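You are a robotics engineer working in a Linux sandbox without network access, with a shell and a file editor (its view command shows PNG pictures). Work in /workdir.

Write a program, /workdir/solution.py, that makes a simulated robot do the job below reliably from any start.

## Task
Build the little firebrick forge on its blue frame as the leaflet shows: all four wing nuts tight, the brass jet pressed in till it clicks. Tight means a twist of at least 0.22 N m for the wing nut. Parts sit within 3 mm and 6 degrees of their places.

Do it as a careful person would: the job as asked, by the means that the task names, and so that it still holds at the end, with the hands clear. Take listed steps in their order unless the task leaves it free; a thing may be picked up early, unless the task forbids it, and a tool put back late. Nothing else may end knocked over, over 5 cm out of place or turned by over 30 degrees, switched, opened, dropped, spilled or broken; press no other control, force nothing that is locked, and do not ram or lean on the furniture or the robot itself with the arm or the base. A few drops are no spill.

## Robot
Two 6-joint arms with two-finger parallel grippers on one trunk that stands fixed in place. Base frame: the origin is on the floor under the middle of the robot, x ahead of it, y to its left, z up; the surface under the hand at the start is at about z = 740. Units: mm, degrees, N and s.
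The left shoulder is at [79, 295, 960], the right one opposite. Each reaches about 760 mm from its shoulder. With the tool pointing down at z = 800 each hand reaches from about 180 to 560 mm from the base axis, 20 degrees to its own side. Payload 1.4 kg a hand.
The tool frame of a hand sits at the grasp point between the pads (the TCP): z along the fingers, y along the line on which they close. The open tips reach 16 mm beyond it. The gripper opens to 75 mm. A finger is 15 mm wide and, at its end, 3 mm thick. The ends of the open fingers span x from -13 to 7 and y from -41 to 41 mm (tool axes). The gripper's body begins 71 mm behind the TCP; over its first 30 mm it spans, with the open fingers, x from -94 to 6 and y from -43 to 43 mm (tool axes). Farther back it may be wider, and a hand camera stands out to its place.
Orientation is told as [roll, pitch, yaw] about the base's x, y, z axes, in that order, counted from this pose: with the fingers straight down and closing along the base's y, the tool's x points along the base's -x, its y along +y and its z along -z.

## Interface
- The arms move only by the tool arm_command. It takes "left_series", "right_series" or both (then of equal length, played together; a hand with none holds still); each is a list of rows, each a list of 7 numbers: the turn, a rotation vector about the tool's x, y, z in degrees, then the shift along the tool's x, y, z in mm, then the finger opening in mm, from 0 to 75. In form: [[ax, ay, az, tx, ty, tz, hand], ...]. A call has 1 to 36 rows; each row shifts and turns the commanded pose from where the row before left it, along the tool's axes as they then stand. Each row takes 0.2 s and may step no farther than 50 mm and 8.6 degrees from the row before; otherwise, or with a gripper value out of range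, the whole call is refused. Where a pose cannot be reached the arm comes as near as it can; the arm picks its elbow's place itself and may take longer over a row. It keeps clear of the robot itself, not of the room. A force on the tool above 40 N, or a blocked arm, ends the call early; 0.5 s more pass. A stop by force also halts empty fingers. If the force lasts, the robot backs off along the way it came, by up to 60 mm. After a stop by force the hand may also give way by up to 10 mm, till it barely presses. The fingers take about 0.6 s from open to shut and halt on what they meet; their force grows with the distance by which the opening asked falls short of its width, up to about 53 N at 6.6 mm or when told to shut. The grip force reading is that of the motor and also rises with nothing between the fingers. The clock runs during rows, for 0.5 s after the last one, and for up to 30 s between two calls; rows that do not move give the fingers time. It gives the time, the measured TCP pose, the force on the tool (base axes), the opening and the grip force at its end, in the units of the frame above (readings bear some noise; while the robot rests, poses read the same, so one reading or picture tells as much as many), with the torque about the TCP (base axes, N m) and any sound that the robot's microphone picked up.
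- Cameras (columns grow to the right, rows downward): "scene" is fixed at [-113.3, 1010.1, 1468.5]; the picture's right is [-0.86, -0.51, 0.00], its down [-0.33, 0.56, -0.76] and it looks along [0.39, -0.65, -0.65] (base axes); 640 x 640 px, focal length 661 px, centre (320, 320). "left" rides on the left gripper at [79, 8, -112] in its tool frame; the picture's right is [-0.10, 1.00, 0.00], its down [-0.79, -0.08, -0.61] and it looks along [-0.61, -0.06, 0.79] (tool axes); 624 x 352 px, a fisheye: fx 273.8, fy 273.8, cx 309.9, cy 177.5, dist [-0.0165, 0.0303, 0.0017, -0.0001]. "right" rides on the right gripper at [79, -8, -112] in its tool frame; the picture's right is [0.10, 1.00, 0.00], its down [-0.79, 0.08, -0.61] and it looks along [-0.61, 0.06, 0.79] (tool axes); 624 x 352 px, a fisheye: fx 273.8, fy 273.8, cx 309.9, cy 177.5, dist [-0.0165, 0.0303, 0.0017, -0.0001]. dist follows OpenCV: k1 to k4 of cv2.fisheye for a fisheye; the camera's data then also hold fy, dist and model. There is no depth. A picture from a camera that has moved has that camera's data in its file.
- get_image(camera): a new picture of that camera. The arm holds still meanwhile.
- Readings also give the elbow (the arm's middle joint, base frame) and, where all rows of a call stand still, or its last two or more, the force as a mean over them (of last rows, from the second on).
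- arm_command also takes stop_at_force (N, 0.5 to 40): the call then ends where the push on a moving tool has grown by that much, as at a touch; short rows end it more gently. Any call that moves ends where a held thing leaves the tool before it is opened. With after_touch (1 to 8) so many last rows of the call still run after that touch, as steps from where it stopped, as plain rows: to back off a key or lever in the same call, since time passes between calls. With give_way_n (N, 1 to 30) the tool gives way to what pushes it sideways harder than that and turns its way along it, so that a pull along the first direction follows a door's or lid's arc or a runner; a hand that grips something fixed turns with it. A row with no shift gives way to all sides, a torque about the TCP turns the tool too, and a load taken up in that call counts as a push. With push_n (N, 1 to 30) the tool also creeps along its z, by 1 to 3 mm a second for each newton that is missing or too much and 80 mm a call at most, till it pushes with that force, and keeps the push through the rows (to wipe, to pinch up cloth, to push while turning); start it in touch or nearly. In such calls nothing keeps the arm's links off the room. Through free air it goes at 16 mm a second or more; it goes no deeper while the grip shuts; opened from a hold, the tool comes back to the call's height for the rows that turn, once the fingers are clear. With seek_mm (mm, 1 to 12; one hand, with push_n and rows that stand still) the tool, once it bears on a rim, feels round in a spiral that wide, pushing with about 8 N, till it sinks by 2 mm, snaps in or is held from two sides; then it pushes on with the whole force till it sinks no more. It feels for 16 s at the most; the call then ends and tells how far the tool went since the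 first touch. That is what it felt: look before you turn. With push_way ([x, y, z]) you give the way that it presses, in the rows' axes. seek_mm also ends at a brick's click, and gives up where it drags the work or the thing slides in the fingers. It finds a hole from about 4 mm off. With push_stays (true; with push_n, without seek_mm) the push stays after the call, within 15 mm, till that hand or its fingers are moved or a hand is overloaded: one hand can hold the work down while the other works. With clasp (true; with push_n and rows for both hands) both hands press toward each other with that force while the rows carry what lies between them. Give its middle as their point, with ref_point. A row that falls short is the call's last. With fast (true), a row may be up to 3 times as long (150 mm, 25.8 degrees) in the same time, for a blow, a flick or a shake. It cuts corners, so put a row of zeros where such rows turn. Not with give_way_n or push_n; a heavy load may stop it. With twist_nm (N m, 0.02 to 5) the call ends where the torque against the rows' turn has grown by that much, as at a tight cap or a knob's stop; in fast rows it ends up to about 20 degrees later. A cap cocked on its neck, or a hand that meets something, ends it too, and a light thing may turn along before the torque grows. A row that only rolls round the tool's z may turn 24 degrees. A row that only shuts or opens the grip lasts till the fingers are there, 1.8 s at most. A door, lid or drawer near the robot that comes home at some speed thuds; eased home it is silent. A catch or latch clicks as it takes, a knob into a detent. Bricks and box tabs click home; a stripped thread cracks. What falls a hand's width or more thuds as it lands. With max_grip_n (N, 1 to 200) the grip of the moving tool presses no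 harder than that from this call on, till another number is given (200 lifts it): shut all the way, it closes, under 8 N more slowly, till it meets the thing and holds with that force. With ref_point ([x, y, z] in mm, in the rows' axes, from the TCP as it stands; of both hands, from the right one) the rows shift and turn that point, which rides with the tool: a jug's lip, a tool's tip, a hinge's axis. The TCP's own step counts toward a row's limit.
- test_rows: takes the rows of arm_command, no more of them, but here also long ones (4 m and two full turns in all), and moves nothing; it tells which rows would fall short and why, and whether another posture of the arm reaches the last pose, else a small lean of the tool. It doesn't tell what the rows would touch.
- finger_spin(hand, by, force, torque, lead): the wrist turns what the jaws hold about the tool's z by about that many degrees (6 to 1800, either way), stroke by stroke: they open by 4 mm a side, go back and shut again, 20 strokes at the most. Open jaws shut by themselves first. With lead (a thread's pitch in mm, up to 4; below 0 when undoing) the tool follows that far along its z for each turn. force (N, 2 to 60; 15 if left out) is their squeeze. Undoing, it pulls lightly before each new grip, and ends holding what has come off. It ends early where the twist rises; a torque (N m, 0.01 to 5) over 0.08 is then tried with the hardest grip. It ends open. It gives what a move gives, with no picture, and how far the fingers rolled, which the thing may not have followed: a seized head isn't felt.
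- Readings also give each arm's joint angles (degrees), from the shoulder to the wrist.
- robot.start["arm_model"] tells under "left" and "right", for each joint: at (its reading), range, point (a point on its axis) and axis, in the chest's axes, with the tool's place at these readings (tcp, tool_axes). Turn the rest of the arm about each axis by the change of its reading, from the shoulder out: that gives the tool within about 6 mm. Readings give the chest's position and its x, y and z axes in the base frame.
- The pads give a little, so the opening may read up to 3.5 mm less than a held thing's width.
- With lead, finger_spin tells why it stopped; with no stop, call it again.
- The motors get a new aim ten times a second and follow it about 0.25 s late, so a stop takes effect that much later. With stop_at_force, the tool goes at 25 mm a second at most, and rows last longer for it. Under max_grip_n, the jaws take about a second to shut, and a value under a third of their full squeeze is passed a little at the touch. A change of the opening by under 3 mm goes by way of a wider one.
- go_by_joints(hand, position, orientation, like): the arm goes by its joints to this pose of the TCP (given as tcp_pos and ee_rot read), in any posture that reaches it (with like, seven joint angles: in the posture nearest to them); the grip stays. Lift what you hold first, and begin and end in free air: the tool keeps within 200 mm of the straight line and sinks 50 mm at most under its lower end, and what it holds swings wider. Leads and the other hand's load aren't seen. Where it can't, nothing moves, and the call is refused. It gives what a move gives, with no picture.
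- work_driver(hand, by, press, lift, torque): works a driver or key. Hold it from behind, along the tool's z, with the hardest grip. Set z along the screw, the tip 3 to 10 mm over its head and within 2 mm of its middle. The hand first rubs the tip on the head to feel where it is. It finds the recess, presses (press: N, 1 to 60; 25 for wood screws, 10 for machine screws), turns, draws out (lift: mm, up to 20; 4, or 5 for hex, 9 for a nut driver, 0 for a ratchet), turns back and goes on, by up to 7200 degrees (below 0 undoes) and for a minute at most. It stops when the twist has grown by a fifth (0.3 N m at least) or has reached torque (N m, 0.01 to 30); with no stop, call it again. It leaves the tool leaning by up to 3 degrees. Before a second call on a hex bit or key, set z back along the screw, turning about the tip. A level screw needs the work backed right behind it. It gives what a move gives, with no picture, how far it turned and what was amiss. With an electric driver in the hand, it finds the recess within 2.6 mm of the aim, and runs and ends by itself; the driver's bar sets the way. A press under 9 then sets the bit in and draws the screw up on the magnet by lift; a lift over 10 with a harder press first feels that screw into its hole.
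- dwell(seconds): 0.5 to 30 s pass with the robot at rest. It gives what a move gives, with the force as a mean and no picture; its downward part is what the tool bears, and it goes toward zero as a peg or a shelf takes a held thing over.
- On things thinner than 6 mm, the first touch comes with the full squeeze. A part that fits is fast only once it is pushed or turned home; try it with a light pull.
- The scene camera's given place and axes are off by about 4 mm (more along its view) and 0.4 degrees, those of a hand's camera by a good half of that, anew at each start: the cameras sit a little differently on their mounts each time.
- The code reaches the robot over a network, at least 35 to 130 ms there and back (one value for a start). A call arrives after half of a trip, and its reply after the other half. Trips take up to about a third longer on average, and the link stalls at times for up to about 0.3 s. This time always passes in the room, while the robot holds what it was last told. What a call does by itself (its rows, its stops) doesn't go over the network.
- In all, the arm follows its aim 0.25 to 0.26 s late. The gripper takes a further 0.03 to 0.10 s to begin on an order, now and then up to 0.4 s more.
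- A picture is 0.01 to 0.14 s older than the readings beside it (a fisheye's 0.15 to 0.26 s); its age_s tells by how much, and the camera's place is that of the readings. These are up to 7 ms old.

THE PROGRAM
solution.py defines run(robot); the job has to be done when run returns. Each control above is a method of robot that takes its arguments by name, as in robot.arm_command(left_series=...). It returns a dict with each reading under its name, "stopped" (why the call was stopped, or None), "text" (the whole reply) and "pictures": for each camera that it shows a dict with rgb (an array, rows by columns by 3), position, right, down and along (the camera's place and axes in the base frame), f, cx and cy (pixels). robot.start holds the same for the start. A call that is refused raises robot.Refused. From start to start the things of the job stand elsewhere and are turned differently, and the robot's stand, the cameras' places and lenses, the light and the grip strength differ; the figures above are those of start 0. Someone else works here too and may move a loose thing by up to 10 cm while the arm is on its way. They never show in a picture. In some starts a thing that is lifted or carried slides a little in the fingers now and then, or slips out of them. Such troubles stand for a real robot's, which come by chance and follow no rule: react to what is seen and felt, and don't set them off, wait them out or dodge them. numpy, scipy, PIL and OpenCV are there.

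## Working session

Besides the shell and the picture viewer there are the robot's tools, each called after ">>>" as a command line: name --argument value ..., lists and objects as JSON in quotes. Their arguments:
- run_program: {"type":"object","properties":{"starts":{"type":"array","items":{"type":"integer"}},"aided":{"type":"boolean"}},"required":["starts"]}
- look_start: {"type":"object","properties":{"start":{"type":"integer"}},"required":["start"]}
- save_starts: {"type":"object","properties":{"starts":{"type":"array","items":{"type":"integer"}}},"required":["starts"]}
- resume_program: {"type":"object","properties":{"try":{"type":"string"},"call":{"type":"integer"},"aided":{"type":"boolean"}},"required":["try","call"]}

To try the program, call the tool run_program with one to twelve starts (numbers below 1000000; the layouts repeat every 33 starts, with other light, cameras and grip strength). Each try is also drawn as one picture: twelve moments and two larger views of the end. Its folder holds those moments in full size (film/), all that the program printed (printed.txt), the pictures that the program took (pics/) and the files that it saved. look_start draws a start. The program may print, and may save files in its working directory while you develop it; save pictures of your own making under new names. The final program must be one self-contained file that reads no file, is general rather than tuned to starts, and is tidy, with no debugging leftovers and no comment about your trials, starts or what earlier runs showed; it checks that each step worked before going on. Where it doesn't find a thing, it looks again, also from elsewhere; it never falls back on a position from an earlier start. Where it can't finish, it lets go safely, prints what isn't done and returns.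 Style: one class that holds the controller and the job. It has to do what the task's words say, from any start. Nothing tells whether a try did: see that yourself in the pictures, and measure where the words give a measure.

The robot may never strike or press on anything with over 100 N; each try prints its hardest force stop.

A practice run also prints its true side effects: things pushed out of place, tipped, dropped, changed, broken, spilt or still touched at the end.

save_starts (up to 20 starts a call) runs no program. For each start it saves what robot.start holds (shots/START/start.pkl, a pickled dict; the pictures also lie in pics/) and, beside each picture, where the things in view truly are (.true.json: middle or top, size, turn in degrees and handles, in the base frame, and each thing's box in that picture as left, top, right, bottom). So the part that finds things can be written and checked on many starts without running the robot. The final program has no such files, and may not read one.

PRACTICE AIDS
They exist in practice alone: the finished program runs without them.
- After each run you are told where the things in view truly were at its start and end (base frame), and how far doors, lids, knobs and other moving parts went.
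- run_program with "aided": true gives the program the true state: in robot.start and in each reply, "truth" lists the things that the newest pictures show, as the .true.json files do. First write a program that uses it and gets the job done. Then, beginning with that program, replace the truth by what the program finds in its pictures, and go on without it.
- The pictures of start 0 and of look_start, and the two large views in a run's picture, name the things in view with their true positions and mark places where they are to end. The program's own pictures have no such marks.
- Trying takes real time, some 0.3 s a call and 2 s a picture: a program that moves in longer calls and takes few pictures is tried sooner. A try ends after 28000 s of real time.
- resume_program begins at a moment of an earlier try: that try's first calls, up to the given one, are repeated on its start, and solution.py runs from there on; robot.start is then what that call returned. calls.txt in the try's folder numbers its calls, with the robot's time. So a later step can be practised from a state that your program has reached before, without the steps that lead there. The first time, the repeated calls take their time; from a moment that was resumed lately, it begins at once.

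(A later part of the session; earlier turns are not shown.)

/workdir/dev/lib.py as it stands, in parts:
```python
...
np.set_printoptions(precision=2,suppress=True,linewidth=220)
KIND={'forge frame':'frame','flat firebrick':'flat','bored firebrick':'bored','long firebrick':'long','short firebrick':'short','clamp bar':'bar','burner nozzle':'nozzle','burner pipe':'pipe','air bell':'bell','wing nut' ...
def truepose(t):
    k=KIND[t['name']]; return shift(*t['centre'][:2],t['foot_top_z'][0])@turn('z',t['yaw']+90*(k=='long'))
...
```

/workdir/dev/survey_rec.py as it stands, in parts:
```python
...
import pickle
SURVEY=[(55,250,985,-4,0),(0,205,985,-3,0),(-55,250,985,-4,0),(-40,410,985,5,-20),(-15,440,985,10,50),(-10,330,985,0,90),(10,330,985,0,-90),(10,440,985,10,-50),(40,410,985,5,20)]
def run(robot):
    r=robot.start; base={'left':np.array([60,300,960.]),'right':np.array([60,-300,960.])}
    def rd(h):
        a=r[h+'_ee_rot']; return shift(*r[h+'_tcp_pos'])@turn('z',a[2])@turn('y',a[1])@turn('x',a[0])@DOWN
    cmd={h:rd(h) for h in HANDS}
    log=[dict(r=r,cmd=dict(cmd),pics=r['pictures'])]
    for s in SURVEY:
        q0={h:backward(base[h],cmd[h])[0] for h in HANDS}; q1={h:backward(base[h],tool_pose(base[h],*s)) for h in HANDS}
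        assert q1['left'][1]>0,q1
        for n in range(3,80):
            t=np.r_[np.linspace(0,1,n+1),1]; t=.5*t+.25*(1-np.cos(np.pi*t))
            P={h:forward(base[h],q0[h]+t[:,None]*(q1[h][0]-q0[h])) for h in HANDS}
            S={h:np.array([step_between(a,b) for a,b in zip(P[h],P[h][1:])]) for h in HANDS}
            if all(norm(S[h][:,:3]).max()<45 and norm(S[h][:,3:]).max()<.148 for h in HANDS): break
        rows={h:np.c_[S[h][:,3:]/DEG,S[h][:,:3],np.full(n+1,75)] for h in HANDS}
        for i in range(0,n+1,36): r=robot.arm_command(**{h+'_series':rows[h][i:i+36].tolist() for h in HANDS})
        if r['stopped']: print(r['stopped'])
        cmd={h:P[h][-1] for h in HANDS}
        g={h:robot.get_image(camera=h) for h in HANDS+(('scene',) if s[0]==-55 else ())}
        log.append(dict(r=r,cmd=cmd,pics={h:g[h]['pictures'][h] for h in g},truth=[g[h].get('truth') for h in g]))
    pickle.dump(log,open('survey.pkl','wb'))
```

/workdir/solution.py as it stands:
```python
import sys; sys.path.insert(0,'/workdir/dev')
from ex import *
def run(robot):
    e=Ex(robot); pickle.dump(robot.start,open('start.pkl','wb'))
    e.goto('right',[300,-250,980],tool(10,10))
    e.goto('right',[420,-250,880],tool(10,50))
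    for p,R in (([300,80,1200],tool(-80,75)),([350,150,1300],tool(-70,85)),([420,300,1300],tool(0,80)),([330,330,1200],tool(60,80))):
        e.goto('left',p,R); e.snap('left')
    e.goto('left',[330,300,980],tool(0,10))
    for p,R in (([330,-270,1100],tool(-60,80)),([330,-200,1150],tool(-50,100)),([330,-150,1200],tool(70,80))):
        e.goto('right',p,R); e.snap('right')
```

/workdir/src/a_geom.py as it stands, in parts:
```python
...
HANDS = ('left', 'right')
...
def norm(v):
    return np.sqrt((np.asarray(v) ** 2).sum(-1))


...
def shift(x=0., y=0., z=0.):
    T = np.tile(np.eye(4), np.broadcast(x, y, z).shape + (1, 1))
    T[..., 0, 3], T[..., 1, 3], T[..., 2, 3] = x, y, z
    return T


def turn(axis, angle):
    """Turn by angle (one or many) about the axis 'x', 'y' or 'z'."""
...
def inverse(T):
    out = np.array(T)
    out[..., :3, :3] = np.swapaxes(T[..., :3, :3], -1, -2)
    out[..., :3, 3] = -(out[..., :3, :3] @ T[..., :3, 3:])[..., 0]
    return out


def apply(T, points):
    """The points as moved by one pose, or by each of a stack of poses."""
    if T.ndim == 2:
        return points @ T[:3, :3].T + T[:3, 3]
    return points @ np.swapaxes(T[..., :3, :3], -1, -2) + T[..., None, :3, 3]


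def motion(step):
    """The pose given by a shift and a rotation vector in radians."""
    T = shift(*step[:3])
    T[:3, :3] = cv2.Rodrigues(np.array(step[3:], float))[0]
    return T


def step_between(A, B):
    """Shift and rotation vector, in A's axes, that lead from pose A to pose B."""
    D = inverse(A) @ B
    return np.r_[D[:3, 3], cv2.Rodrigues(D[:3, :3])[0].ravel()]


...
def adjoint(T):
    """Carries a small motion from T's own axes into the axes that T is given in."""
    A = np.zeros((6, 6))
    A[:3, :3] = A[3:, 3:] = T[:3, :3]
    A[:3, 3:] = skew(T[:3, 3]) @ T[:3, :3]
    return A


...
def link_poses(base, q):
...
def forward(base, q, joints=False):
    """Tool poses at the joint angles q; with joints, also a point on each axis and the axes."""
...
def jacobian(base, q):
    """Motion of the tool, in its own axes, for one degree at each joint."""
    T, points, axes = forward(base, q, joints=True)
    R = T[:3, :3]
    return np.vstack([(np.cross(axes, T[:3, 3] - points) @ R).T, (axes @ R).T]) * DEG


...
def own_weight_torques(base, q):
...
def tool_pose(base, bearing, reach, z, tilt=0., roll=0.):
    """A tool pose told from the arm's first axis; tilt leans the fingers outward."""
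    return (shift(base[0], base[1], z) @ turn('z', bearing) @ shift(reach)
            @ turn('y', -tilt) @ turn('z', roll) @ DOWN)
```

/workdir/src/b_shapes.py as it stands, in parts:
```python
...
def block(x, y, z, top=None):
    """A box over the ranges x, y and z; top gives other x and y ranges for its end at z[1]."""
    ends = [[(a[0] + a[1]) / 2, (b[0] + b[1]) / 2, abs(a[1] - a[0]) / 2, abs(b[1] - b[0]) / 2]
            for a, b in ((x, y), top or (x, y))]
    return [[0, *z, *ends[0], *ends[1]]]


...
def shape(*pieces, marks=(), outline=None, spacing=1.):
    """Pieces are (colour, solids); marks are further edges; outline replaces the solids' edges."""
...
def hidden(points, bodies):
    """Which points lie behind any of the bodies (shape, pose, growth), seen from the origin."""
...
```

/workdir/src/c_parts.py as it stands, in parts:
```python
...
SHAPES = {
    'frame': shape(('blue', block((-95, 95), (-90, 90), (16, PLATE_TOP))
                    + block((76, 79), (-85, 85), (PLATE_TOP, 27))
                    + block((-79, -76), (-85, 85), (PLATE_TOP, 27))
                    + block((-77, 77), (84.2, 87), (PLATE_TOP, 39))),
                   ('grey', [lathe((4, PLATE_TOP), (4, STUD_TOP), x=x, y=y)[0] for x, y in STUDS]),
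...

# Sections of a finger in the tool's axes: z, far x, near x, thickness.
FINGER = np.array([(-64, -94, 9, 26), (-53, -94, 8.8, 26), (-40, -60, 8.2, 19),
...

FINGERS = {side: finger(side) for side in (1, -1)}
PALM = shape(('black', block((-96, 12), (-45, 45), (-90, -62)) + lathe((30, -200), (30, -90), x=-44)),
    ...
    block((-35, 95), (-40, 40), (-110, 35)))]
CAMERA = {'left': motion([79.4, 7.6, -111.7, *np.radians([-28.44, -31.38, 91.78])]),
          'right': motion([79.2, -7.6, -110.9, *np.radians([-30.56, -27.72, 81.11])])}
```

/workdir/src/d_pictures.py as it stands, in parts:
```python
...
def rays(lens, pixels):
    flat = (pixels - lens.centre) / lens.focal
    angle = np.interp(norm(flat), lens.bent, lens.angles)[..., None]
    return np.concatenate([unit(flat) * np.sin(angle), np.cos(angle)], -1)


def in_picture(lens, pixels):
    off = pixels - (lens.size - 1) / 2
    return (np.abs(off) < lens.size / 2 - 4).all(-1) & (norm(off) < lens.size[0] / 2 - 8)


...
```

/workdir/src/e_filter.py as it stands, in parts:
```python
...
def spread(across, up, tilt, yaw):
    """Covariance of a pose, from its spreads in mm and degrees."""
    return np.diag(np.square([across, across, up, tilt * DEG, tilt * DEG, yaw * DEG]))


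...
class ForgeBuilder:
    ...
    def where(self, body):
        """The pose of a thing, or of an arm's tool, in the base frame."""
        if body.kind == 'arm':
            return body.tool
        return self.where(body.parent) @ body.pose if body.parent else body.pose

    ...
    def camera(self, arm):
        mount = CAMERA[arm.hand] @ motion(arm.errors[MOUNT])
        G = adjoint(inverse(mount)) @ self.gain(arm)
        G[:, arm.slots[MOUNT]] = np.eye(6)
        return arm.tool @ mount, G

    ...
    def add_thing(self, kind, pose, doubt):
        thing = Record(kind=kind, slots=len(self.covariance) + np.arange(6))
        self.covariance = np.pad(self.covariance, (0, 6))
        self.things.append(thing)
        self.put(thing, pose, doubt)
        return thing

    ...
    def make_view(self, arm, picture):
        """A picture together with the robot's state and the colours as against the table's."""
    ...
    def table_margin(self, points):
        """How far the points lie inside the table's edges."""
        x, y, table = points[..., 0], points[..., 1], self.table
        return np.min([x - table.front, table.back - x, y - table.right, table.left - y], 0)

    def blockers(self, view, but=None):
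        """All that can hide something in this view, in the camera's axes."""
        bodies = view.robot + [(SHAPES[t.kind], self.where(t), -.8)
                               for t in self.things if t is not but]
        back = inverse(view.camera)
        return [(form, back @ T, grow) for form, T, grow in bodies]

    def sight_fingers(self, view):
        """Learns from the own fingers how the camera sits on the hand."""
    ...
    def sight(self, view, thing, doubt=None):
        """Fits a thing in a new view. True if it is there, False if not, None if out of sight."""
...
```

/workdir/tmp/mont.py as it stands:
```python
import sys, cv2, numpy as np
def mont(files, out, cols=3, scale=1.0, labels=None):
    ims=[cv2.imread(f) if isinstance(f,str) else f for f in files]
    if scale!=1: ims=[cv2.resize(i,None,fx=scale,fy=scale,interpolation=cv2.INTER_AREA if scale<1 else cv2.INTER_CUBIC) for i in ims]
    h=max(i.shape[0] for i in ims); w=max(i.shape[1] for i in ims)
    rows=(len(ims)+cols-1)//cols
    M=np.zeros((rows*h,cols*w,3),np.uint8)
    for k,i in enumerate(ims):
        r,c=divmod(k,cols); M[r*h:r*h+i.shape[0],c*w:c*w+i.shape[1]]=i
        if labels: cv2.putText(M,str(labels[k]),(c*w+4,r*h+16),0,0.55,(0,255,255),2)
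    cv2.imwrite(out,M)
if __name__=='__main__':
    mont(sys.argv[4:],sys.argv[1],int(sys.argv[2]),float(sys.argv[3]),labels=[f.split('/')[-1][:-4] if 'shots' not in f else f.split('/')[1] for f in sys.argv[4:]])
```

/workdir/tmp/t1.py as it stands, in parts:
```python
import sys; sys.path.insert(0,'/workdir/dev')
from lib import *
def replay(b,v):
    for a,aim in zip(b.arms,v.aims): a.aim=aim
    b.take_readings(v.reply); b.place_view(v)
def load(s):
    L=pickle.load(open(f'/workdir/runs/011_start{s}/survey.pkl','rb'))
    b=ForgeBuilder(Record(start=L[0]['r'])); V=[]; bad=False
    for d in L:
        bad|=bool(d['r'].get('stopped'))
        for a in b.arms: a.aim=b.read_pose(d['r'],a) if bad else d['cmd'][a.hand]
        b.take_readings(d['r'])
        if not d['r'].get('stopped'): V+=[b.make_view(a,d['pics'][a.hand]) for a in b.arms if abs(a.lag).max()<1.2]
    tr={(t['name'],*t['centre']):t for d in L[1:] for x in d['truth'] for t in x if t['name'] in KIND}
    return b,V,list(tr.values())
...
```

```bash
cd /workdir; python3 - <<'E'
p='/workdir/src/c_parts.py'; s=open(p).read()
i=s.index('# Sections of a finger'); j=s.index('FINGERS =')
s=s[:i]+'''# Sections of a finger in the tool's axes: z, far x, near x, inner y, outer y.
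FINGER = np.array([(-64, -94, 8, 2.8, 26), (-53, -94, 8, 2.8, 26), (-35.3, -54, 7.3, 2.8, 16.8),
                   (-12.3, -30.3, 6.8, .7, 7.7), (.7, -18, 6.5, -.1, 5.5), (16.5, -4.9, 6.2, 0, 2.9)])


def finger(side):
    cuts = FINGER * (1, 1, 1, side, side)
    solids = [block(a[1:3], a[3:], (a[0], b[0]), top=(b[1:3], b[3:]))[0]
              for a, b in zip(cuts, cuts[1:])]
    z, far, near, inner, outer = cuts[2:].T
    return shape(('black', solids), outline=[[*zip(far, inner, z), (near[-1], 0, z[-1]),
                                              *np.c_[near, outer, z][::-1]]])


'''+s[j:s.index('CAMERA = {')]+'''CAMERA = {'left': motion([79.3, 7.6, -111.3, *np.radians([-28.44, -31.38, 91.78])]),
          'right': motion([79.3, -7.6, -111.3, *np.radians([-30.56, -27.72, 81.11])])}
'''
open(p,'w').write(s)
E
cat > tmp/t3.py <<'E'
import sys; sys.path.insert(0,'/workdir/dev')
from lib import *
from t1 import load,replay
S={}
for s in (0,1,2,3,4,6,10,11,21,24):
    b,V,tr=load(s)
    for t in tr:
        if t['name']!='burner rest': b.add_thing(KIND[t['name']],truepose(t),spread(.4,.05,.03,.4))
    V.sort(key=lambda v:-sum(norm(b.where(t)[:3,3]-v.camera[:3,3])<550 for t in b.things))
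    n=[0,0]
    for k,v in enumerate(V):
        replay(b,v); b.sight_fingers(v); ok=[]
        for t in sorted(b.things,key=lambda t:norm(b.where(t)[:3,3]-v.camera[:3,3])/SHAPES[t.kind].radius):
            r=b.sight(v,t)
            if r: ok.append(t)
            if r is not None: n[r]+=1
        v=b.make_view(v.arm,dict(rgb=v.rgb,f=273.8,fy=273.8,cx=309.9,cy=177.5,dist=[-0.0165,0.0303,0.0017,-0.0001]))
        tone=(np.log(v.rgb+6.)-v.arm.wood)@TONE_AXES; back=inverse(v.camera)
        u=np.mgrid[:624:2,:352:2].reshape(2,-1).T; u=u[in_picture(v.lens,u)]; R=rays(v.lens,u)
        free=~hidden(R*3000,[(f,back@T,4) for f,T,g in v.robot]); u=u[free]; R=R[free]
        for t in ok:
            m=np.flatnonzero(hidden(R*3000,[(SHAPES[t.kind],back@b.where(t),-1.2)]))
            if not len(m): continue
            m=m[~hidden(R[m]*3000,[(f,T,2) for f,T,g in b.blockers(v,t)])]
            S.setdefault(t.kind,[]).append(tone[u[m,1],u[m,0]])
        X=R*((740-v.camera[2,3])/np.minimum(R@v.camera[2,:3],-.01))[:,None]; W=apply(v.camera,X)
        m=np.flatnonzero((b.table_margin(W)>0)&((W[:,0]<570)|(W[:,1]<-150)))[::7]; m=m[~hidden(X[m],[(f,T,3) for f,T,g in b.blockers(v)])]
        S.setdefault('wood',[]).append(tone[u[m,1],u[m,0]])
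    print(s,n,*[np.r_[a.errors[:6],a.errors[9:11],a.errors[12:15],a.errors[15:17]*57.3] for a in b.arms],sep='\n  ')
S={k:np.vstack(v).astype(np.float32) for k,v in S.items()}; pickle.dump(S,open('/workdir/tmp/tones.pkl','wb'))
E
cat > tmp/t4.py <<'E'
import sys; sys.path.insert(0,'/workdir/dev')
from lib import *
S=pickle.load(open('/workdir/tmp/tones.pkl','rb')); out=[];lab=[]
rg=[(-2.2,1.4),(-.8,1.2),(-.9,.9)]
for k,v in S.items():
    if k in('bored','short'): continue
    for i,j in ((1,2),(0,2),(0,1)):
        f=lambda v:(lambda H:np.clip(np.log(H/H.max()+1e-9)/7+1,0,1))(np.histogram2d(v[:,j],v[:,i],100,[rg[j],rg[i]])[0])
        im=cv2.resize((np.dstack([f(S['wood'])*.8,f(v),f(v)])*255).astype(np.uint8),(300,300),interpolation=0); im[0]=im[:,0]=255
        im[int(-rg[j][0]/(rg[j][1]-rg[j][0])*300),::3]=im[::3,int(-rg[i][0]/(rg[i][1]-rg[i][0])*300)]=(0,0,255)
        out.append(im); lab.append(k+' '+'Lab'[i]+'Lab'[j])
    print(k,len(v),np.median(v,0),v.std(0))
mont(out,'/workdir/tmp/m.png',6,labels=lab)
E
python3 tmp/t3.py; python3 tmp/t4.py
```

```text
0
  [0, 165]
  [ 0.48  0.38 -0.22 -1.65 -1.95 -1.81  0.46  0.98 -7.06  1.16  3.48  0.29 -0.73]
  [  0.24  -0.02  -0.26  -3.36  -1.48   1.19   0.31   0.97 -14.46   1.84   0.22   0.23  -0.87]
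1
  [0, 147]
  [-0.11  0.33 -0.38  1.71  1.15  1.63  0.43  0.95  5.86 -0.21  2.15  0.12 -0.4 ]
  [-0.32 -0.05  0.09  1.04  0.8  -2.52  0.43  0.95  5.54 -2.68 -0.24  0.   -0.78]
2
  [1, 158]
  [ 0.44  0.84  0.3  -1.42 -1.01 -1.31  0.45  0.97 -3.73 -0.46  2.02  0.2  -1.54]
  [-0.56  0.73 -0.99  1.2   1.58  0.9   0.48  0.98  1.97 -2.07 -1.38 -0.02 -0.95]
3
  [0, 170]
  [ 0.38  0.82  0.22  2.35  0.13 -0.01  0.53  0.98 11.25 -2.38  1.79  0.26 -1.16]
  [ 0.46  0.86 -0.28  1.3  -2.22  2.1   0.42  0.97  4.95  2.83  1.46  0.03 -1.03]
4
  [25, 136]
  [-0.35 -1.63  0.02 -1.37  0.42 -1.27  0.44  0.95 -4.27 -4.91 -3.57  0.11 -0.66]
  [ 0.3   0.33 -0.05 -1.82 -1.6   1.34  0.42  0.95 -7.74  2.73  1.86  0.04 -1.  ]
6
  [0, 184]
  [ 0.12  1.   -0.05  2.71 -0.43  3.56  0.52  0.95 11.78  4.11  1.4   0.07 -1.13]
  [ 0.19  0.56 -0.15 -0.25 -0.59  0.4   0.47  0.95 -1.19 -0.17  1.57  0.06 -1.04]
10
  [11, 152]
  [ 0.42  1.07  0.75  3.82 -0.32 -0.86  0.44  0.97 19.34 -1.28  2.43  0.11 -1.11]
  [  0.21   0.38  -0.42  -2.3   -0.57   0.96   0.32   1.   -10.87  -0.06   1.28   0.06  -0.93]
11
  [0, 171]
  [ 0.54  0.41  0.68 -1.47 -1.15  1.85  0.41  0.95 -2.66  2.16  6.24  0.22 -0.98]
  [ 0.35  0.35  0.08 -0.26 -1.    3.06  0.43  0.95 -0.52  1.95  0.88  0.12 -1.1 ]
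21
  [1, 177]
  [-0.18  0.18 -0.24  0.84  0.27 -2.17  0.53  0.97  2.9  -0.81  2.12  0.09 -0.43]
  [ -0.22   0.46  -0.52  -2.59   0.5   -3.17   0.35   0.92 -12.9   -3.52   0.    -0.18  -1.17]
24
  [4, 165]
  [  0.55   0.4   -0.1   -3.38  -1.08  -1.14   0.37   0.95 -14.72  -1.2    4.7    0.39  -0.82]
  [ -0.11   0.39  -0.71  -2.22   0.7   -2.88   0.36   0.95 -12.39  -3.74  -1.51  -0.08  -1.22]
frame 159151 [-0.04 -0.42  0.48] [0.24 0.09 0.08]
bar 67437 [ 0.08 -0.15  0.29] [0.32 0.04 0.05]
flat 296420 [ 0.69 -0.14  0.15] [0.38 0.05 0.06]
long 101213 [0.32 0.08 0.07] [0.43 0.06 0.07]
bell 15321 [-0.85  0.68  0.08] [0.61 0.25 0.13]
pipe 11445 [-1.22  0.02  0.09] [0.46 0.1  0.17]
nozzle 8253 [-0.04 -0.15  0.23] [0.42 0.07 0.1 ]
wood 159735 [ 0. -0.  0.] [0.17 0.02 0.04]
nut 171 [ 0.34 -0.16  0.24] [0.45 0.04 0.05]
```

View /workdir/tmp/m.png

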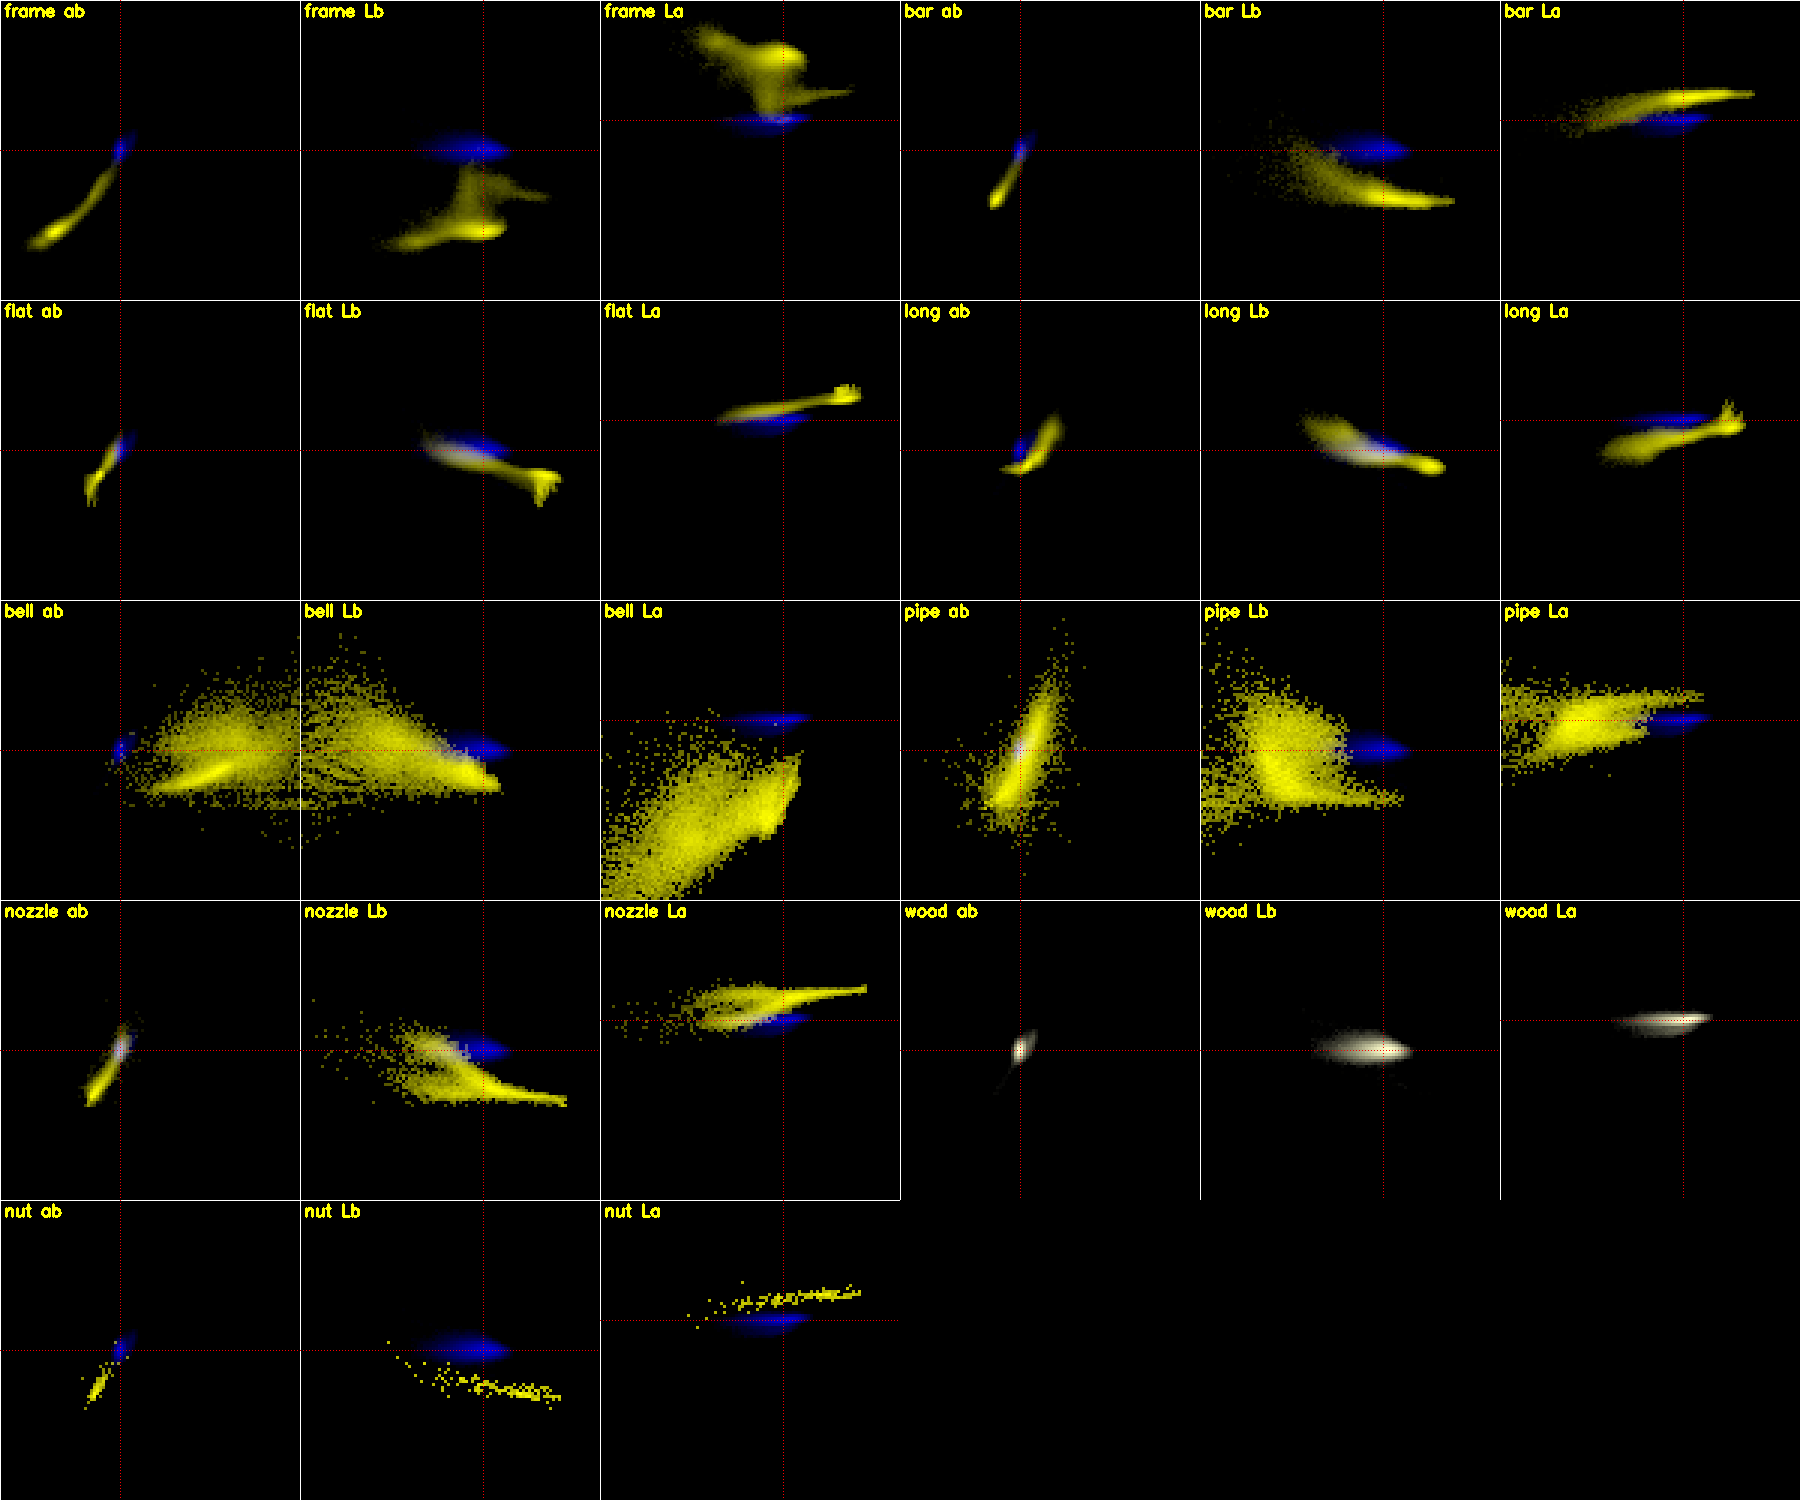

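```bash
cd /workdir; python3 - <<'E'
s=open('/workdir/dev/survey_rec.py').read()
s=s.replace("SURVEY=[(55,250,985,-4,0),(0,205,985,-3,0),(-55,250,985,-4,0),(-40,410,985,5,-20),(-15,440,985,10,50),(-10,330,985,0,90),(10,330,985,0,-90),(10,440,985,10,-50),(40,410,985,5,20)]",
"SURVEY=[(0,250,985,-3,0),(25,300,985,0,-20),(25,400,985,5,30),(10,330,985,0,90),(10,330,985,0,-90),(10,440,985,10,-50),(0,450,950,20,20),(0,400,880,20,0),(0,330,880,0,0),(0,280,880,-15,0),(10,330,900,30,10),(0,420,880,45,0),(0,520,880,50,30),(0,540,880,30,60),(0,450,880,5,80),(0,450,880,5,-60),(-10,400,880,10,0),(20,300,880,10,0),(35,300,880,20,-30),(10,420,1050,25,0),(10,300,1050,15,0),(10,300,980,15,60),(10,300,980,15,-60)]")
s=s.replace("tool_pose(base[h],*s)","tool_pose(base[h],*(np.array(s)*((-1,1,1,1,-1) if h=='left' else 1)))@turn('x',(0,15,-15)[len(log)%3])").replace("assert q1['left'][1]>0,q1","if min(q1[h][1] for h in HANDS)<.5: log.append(log[-1]); continue")
open('/workdir/solution.py','w').write(s)
E
```

```text
(no output)
```

>>> run_program --starts '[24,10]' --aided true

```text
start 24: the program ran to its end; ended at 51 s after 60 calls; force stops 0; side effects: none; picture: runs/013_start24/film.png
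truly, at the start (base frame, mm): forge frame middle [582.0, 36.0, 822.0], turned -106.0 degrees; flat firebrick middle [383.0, 211.0, 756.0], turned 5.0 degrees; flat firebrick middle [553.0, 200.0, 756.0], turned 0.0 degrees; flat firebrick middle [408.0, 472.0, 756.0], turned 166.0 degrees; flat firebrick middle [600.0, 303.0, 756.0], turned 0.0 degrees; flat firebrick middle [418.0, 345.0, 756.0], turned -16.0 degrees; bored firebrick middle [592.0, 481.0, 756.0], turned 86.0 degrees; long firebrick middle [599.0, -154.0, 768.0], turned -92.0 degrees; clamp bar middle [314.0, 7.0, 745.0], turned -91.0 degrees; long firebrick middle [664.0, -235.0, 768.0], turned 94.0 degrees; clamp bar middle [424.0, -79.0, 745.0], turned 94.0 degrees; short firebrick middle [718.0, -339.0, 768.0], turned 46.0 degrees; burner nozzle middle [482.0, -254.0, 763.0], turned -164.0 degrees; burner pipe middle [468.0, -328.0, 796.0], turned -85.0 degrees; air bell middle [599.0, -453.0, 765.0], turned -13.0 degrees; wing nut middle [332.0, -257.0, 749.0], turned -94.0 degrees
truly, at the end (base frame, mm): forge frame middle [582.0, 36.0, 822.0], turned -106.0 degrees; flat firebrick middle [383.0, 211.0, 756.0], turned 5.0 degrees; flat firebrick middle [553.0, 200.0, 756.0], turned 0.0 degrees; flat firebrick middle [408.0, 472.0, 756.0], turned 166.0 degrees; flat firebrick middle [600.0, 303.0, 756.0], turned 0.0 degrees; flat firebrick middle [418.0, 345.0, 756.0], turned -16.0 degrees; bored firebrick middle [592.0, 481.0, 756.0], turned 86.0 degrees; long firebrick middle [599.0, -154.0, 768.0], turned -92.0 degrees; clamp bar middle [314.0, 7.0, 745.0], turned -91.0 degrees; long firebrick middle [664.0, -235.0, 768.0], turned 94.0 degrees; clamp bar middle [424.0, -79.0,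 745.0], turned 94.0 degrees; short firebrick middle [718.0, -339.0, 768.0], turned 46.0 degrees; burner nozzle middle [482.0, -254.0, 763.0], turned -164.0 degrees; burner pipe middle [468.0, -328.0, 796.0], turned -85.0 degrees; air bell middle [599.0, -453.0, 765.0], turned -13.0 degrees; wing nut middle [332.0, -257.0, 749.0], turned -94.0 degrees

start 10: the program ran to its end; ended at 52 s after 60 calls; force stops 0; side effects: bf bar on the floor; picture: runs/013_start10/film.png
truly, at the start (base frame, mm): forge frame middle [524.0, 179.0, 822.0], turned -92.0 degrees; flat firebrick middle [410.0, 328.0, 756.0], turned -3.0 degrees; flat firebrick middle [591.0, 341.0, 756.0], turned 10.0 degrees; flat firebrick middle [401.0, 421.0, 756.0], turned 1.0 degrees; flat firebrick middle [590.0, 452.0, 756.0], turned -11.0 degrees; flat firebrick middle [426.0, 582.0, 756.0], turned -116.0 degrees; bored firebrick middle [565.0, 587.0, 756.0], turned 90.0 degrees; long firebrick middle [757.0, -182.0, 768.0], turned 75.0 degrees; clamp bar middle [328.0, 162.0, 745.0], turned -77.0 degrees; long firebrick middle [677.0, -43.0, 768.0], turned -34.0 degrees; clamp bar middle [393.0, 156.0, 745.0], turned -90.0 degrees; short firebrick middle [404.0, -274.0, 768.0], turned -108.0 degrees; burner nozzle middle [464.0, 11.0, 763.0], turned -144.0 degrees; burner pipe middle [386.0, -171.0, 796.0], turned -85.0 degrees; air bell middle [550.0, -343.0, 765.0], turned 14.0 degrees; wing nut middle [526.0, 1.0, 749.0], turned 24.0 degrees
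truly, at the end (base frame, mm): forge frame middle [431.0, 123.0, 822.0], turned -30.0 degrees; flat firebrick middle [410.0, 328.0, 756.0], turned -3.0 degrees; flat firebrick middle [591.0, 341.0, 756.0], turned 10.0 degrees; flat firebrick middle [401.0, 421.0, 756.0], turned 1.0 degrees; flat firebrick middle [590.0, 452.0, 756.0], turned -11.0 degrees; flat firebrick middle [426.0, 582.0, 756.0], turned -116.0 degrees; bored firebrick middle [565.0, 587.0, 756.0], turned 90.0 degrees; long firebrick middle [757.0, -182.0, 768.0], turned 75.0 degrees; clamp bar middle [185.0, 204.0, 5.0], turned 153.0 degrees; long firebrick middle [677.0, -43.0, 768.0], turned -34.0 degrees; clamp bar middle [304.0, 84.0, 745.0], turned -69.0 degrees; short firebrick middle [404.0, -274.0, 768.0], turned -108.0 degrees; burner nozzle middle [481.0, -7.0, 763.0], turned -125.0 degrees; burner pipe middle [386.0, -171.0, 796.0], turned -85.0 degrees; air bell middle [550.0, -343.0, 765.0], turned 14.0 degrees; wing nut middle [526.0, 1.0, 749.0], turned 24.0 degrees
```

```bash
cd /workdir; sed -i "s/^def load(s):/def load(s,run='011'):/; s#runs/011_start{s}#runs/{run}_start{s}#" tmp/t1.py
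cat > tmp/t5.py <<'E'
import sys; sys.path.insert(0,'/workdir/dev')
from lib import *
from t1 import load,replay
ERROR_SPREAD[PLAY]=.35; ERROR_SPREAD[3]=2; ERROR_SPREAD[12]=8
OUT={}
for s,run in [(24,'013'),(10,'011'),(0,'011'),(3,'011'),(6,'011'),(21,'011'),(1,'011'),(11,'011'),(2,'011')]:
    b,V,tr=load(s,run)
    if run=='013': V+=[v for v in load(s)[1] if not setattr(v,'arm',b.arms[v.arm.hand=='right'])]
    for t in tr:
        if t['name']!='burner rest': b.add_thing(KIND[t['name']],truepose(t),spread(.4,.05,.03,.4))
    V.sort(key=lambda v:-sum(norm(b.where(t)[:3,3]-v.camera[:3,3])<550 for t in b.things))
    for k,v in enumerate(V):
        replay(b,v); b.sight_fingers(v); H=0; n=[0,0]
        for t in sorted(b.things,key=lambda t:norm(b.where(t)[:3,3]-v.camera[:3,3])/SHAPES[t.kind].radius):
            r=b.sight(v,t)
            if r is not None: n[r]+=1
            if r: A=adjoint(inverse(b.where(t))@v.camera); H=H+A.T@t.fit.information@A
        if n[1]>3 and n[0]==0: OUT.setdefault((s,v.arm.hand),[]).append((v.arm.base,v.arm.q.copy(),v.arm.lag.copy(),b.camera(v.arm)[0],H))
    print(s,[len(OUT[s,h]) for h in HANDS],len(V))
pickle.dump(OUT,open('/workdir/tmp/cams.pkl','wb'))
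E
cat > tmp/t6.py <<'E'
import sys; sys.path.insert(0,'/workdir/dev')
from lib import *
from scipy.optimize import least_squares
OUT=pickle.load(open('/workdir/tmp/cams.pkl','rb'))
def model(h,base,q,lag,x,ex):
    qq=q+x[OFFSET]+x[GIVE]*own_weight_torques(base,q)-TRAIL*np.clip(lag,-FRICTION,FRICTION)
    L=link_poses(base,qq); T=forward(base,qq)
    for (k,i),val in zip(ex,x[24:]):
        F=L[k] if k<6 else T; T=F@motion(np.eye(6)[i]*val*(1 if i<3 else DEG))@inverse(F)@T
    return shift(*base)@motion(x[FOOT])@shift(*-base)@T@CAMERA[h]@motion(x[MOUNT])
def fit(key,ex):
    D=OUT[key]; sd=np.r_[ERROR_SPREAD[:24]+1e-7,[8 if i<3 else 2 for k,i in ex]]; sd[3]=2.5; sd[12:14]=10; x0=np.r_[USUAL_ERRORS[:24],np.zeros(len(ex))]; W=[]
    for base,q,lag,C,H in D:
        J=adjoint(inverse(CAMERA[key[1]]))@jacobian(base,q); W.append(np.linalg.cholesky(np.linalg.inv(np.linalg.inv(H)+J@J.T*.05**2+spread(.2,.2,.03,.03))).T)
    f=lambda z:np.r_[np.concatenate([w@step_between(d[3],model(key[1],*d[:3],x0+z*sd,ex)) for w,d in zip(W,D)]),z]
    z=np.zeros(len(sd))
    for it in range(2):
        r=f(z); J=np.array([(f(z+1e-3*e)-r)*1e3 for e in np.eye(len(z))]).T; z-=np.linalg.lstsq(J,r)[0]
    return (f(z)**2).sum(),x0+z*sd
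if __name__=='__main__':
  for ex in ([],[(0,0)],[(3,0)],[(6,0),(6,1)],[(6,3),(6,4)],[(0,4)],[(0,3),(0,1)]):
    print(ex,np.round([fit(k,ex)[0] for k in list(OUT)[:8]]))
  for k in OUT:
    c,x=fit(k,[]); print(k,len(OUT[k]),round(c),np.r_[x[:6],x[9:11],x[12:15],x[15:17]*57.3,x[18:21]])
E
python3 tmp/t5.py; python3 tmp/t6.py
```

```text
24 [32, 29] 67
10 [7, 7] 16
0 [8, 8] 16
3 [9, 8] 17
6 [9, 9] 20
21 [8, 9] 18
1 [7, 8] 17
11 [9, 9] 19
2 [8, 7] 16
[] [225. 288.  69.  42. 130.  55. 123.  45.]
[(0, 0)] [205. 276.  62.  42. 126.  52. 122.  43.]
[(3, 0)] [211. 285.  61.  42. 120.  53. 118.  42.]
[(6, 0), (6, 1)] [225. 288.  68.  40. 129.  54. 122.  45.]
[(6, 3), (6, 4)] [225. 288.  69.  42. 128.  54. 123.  45.]
[(0, 4)] [224. 287.  67.  41. 130.  55. 121.  43.]
[(0, 3), (0, 1)] [225. 279.  67.  41. 120.  54. 118.  39.]
(24, 'right') 29 225 [ -0.03   0.71  -0.29  -2.89   0.64  -2.9    0.4    0.96 -13.4   -4.44   1.43  -0.09  -1.22  -1.88  -1.52   0.97]
(24, 'left') 32 288 [  0.44   0.67  -0.4   -3.35  -1.    -1.11   0.33   0.95 -15.83  -0.51   2.61   0.3   -0.92   1.2    0.85  -2.74]
(10, 'left') 7 69 [ 0.34  0.68  0.3   4.65 -0.35 -0.65  0.43  0.98 21.46 -1.17 -1.52  0.13 -0.97  1.21  0.43 -3.76]
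(10, 'right') 7 42 [  0.18   0.46  -0.15  -2.71  -0.55   0.99   0.32   0.99 -11.47  -0.44  -0.46   0.01  -0.95   1.53   3.21   1.53]
(0, 'left') 8 130 [ 0.62  0.3   0.09 -2.   -1.99 -1.92  0.48  0.99 -7.16  0.51  3.44  0.32 -0.65  2.    1.26 -4.65]
(0, 'right') 8 55 [  0.12   0.09  -0.01  -3.81  -1.44   1.19   0.33   0.96 -15.3    1.72  -0.19   0.17  -0.81   1.53   0.88   1.17]
(3, 'left') 9 123 [ 0.37  0.68  0.09  2.63  0.14  0.07  0.49  1.   12.1  -2.26 -2.64  0.26 -1.12  0.44  0.14 -5.34]
(3, 'right') 8 45 [ 0.47  0.74  0.18  0.95 -2.16  1.87  0.4   0.95  5.58  2.86 -2.91  0.02 -1.09 -0.94  1.23 -0.31]
(6, 'right') 9 65 [ 0.19  0.67  0.37 -0.86 -0.59  0.53  0.49  0.95 -1.24  0.14  2.09  0.06 -1.1  -1.08  0.03 -2.99]
(6, 'left') 9 68 [ 0.16  0.92 -0.26  3.01 -0.43  3.54  0.47  0.95 12.07  3.52 -1.28  0.11 -1.1  -0.24 -0.01 -3.85]
(21, 'left') 8 256 [-0.07  0.08  0.44  0.27  0.27 -2.27  0.48  1.    3.28 -0.62 -1.51  0.12 -0.45  2.09  5.71 -3.71]
(21, 'right') 9 58 [ -0.24   0.49  -0.18  -3.01   0.5   -3.24   0.33   0.9  -12.79  -3.48  -0.35  -0.14  -1.11   1.67   0.55   3.01]
(1, 'right') 8 76 [-0.38  0.01  0.47  0.66  0.8  -2.41  0.45  0.95  5.99 -2.2   0.85 -0.04 -0.79  1.17 -1.7  -4.3 ]
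(1, 'left') 7 66 [-0.16  0.14 -0.01  1.34  1.2   1.67  0.39  0.95  6.18 -0.46  2.27  0.06 -0.35  0.27  1.15 -1.3 ]
(11, 'right') 9 38 [ 0.27  0.28  0.1  -0.27 -0.97  2.64  0.45  0.95 -0.35  2.15  2.36  0.1  -1.07 -0.74  0.41 -3.25]
(11, 'left') 9 80 [ 0.49  0.38  0.86 -1.67 -1.15  2.06  0.4   0.95 -2.43  2.12  6.81  0.18 -0.97  1.64  0.38  1.19]
(2, 'left') 8 217 [ 0.72  0.8   0.9  -2.12 -1.07 -1.46  0.44  1.03 -2.9  -1.27  1.91  0.29 -1.47  1.2   3.59 -4.77]
(2, 'right') 7 81 [-0.59  0.74 -0.99  1.22  1.55  0.77  0.46  0.99  2.07 -1.88 -4.85 -0.03 -0.98  0.7   1.81 -2.19]
```

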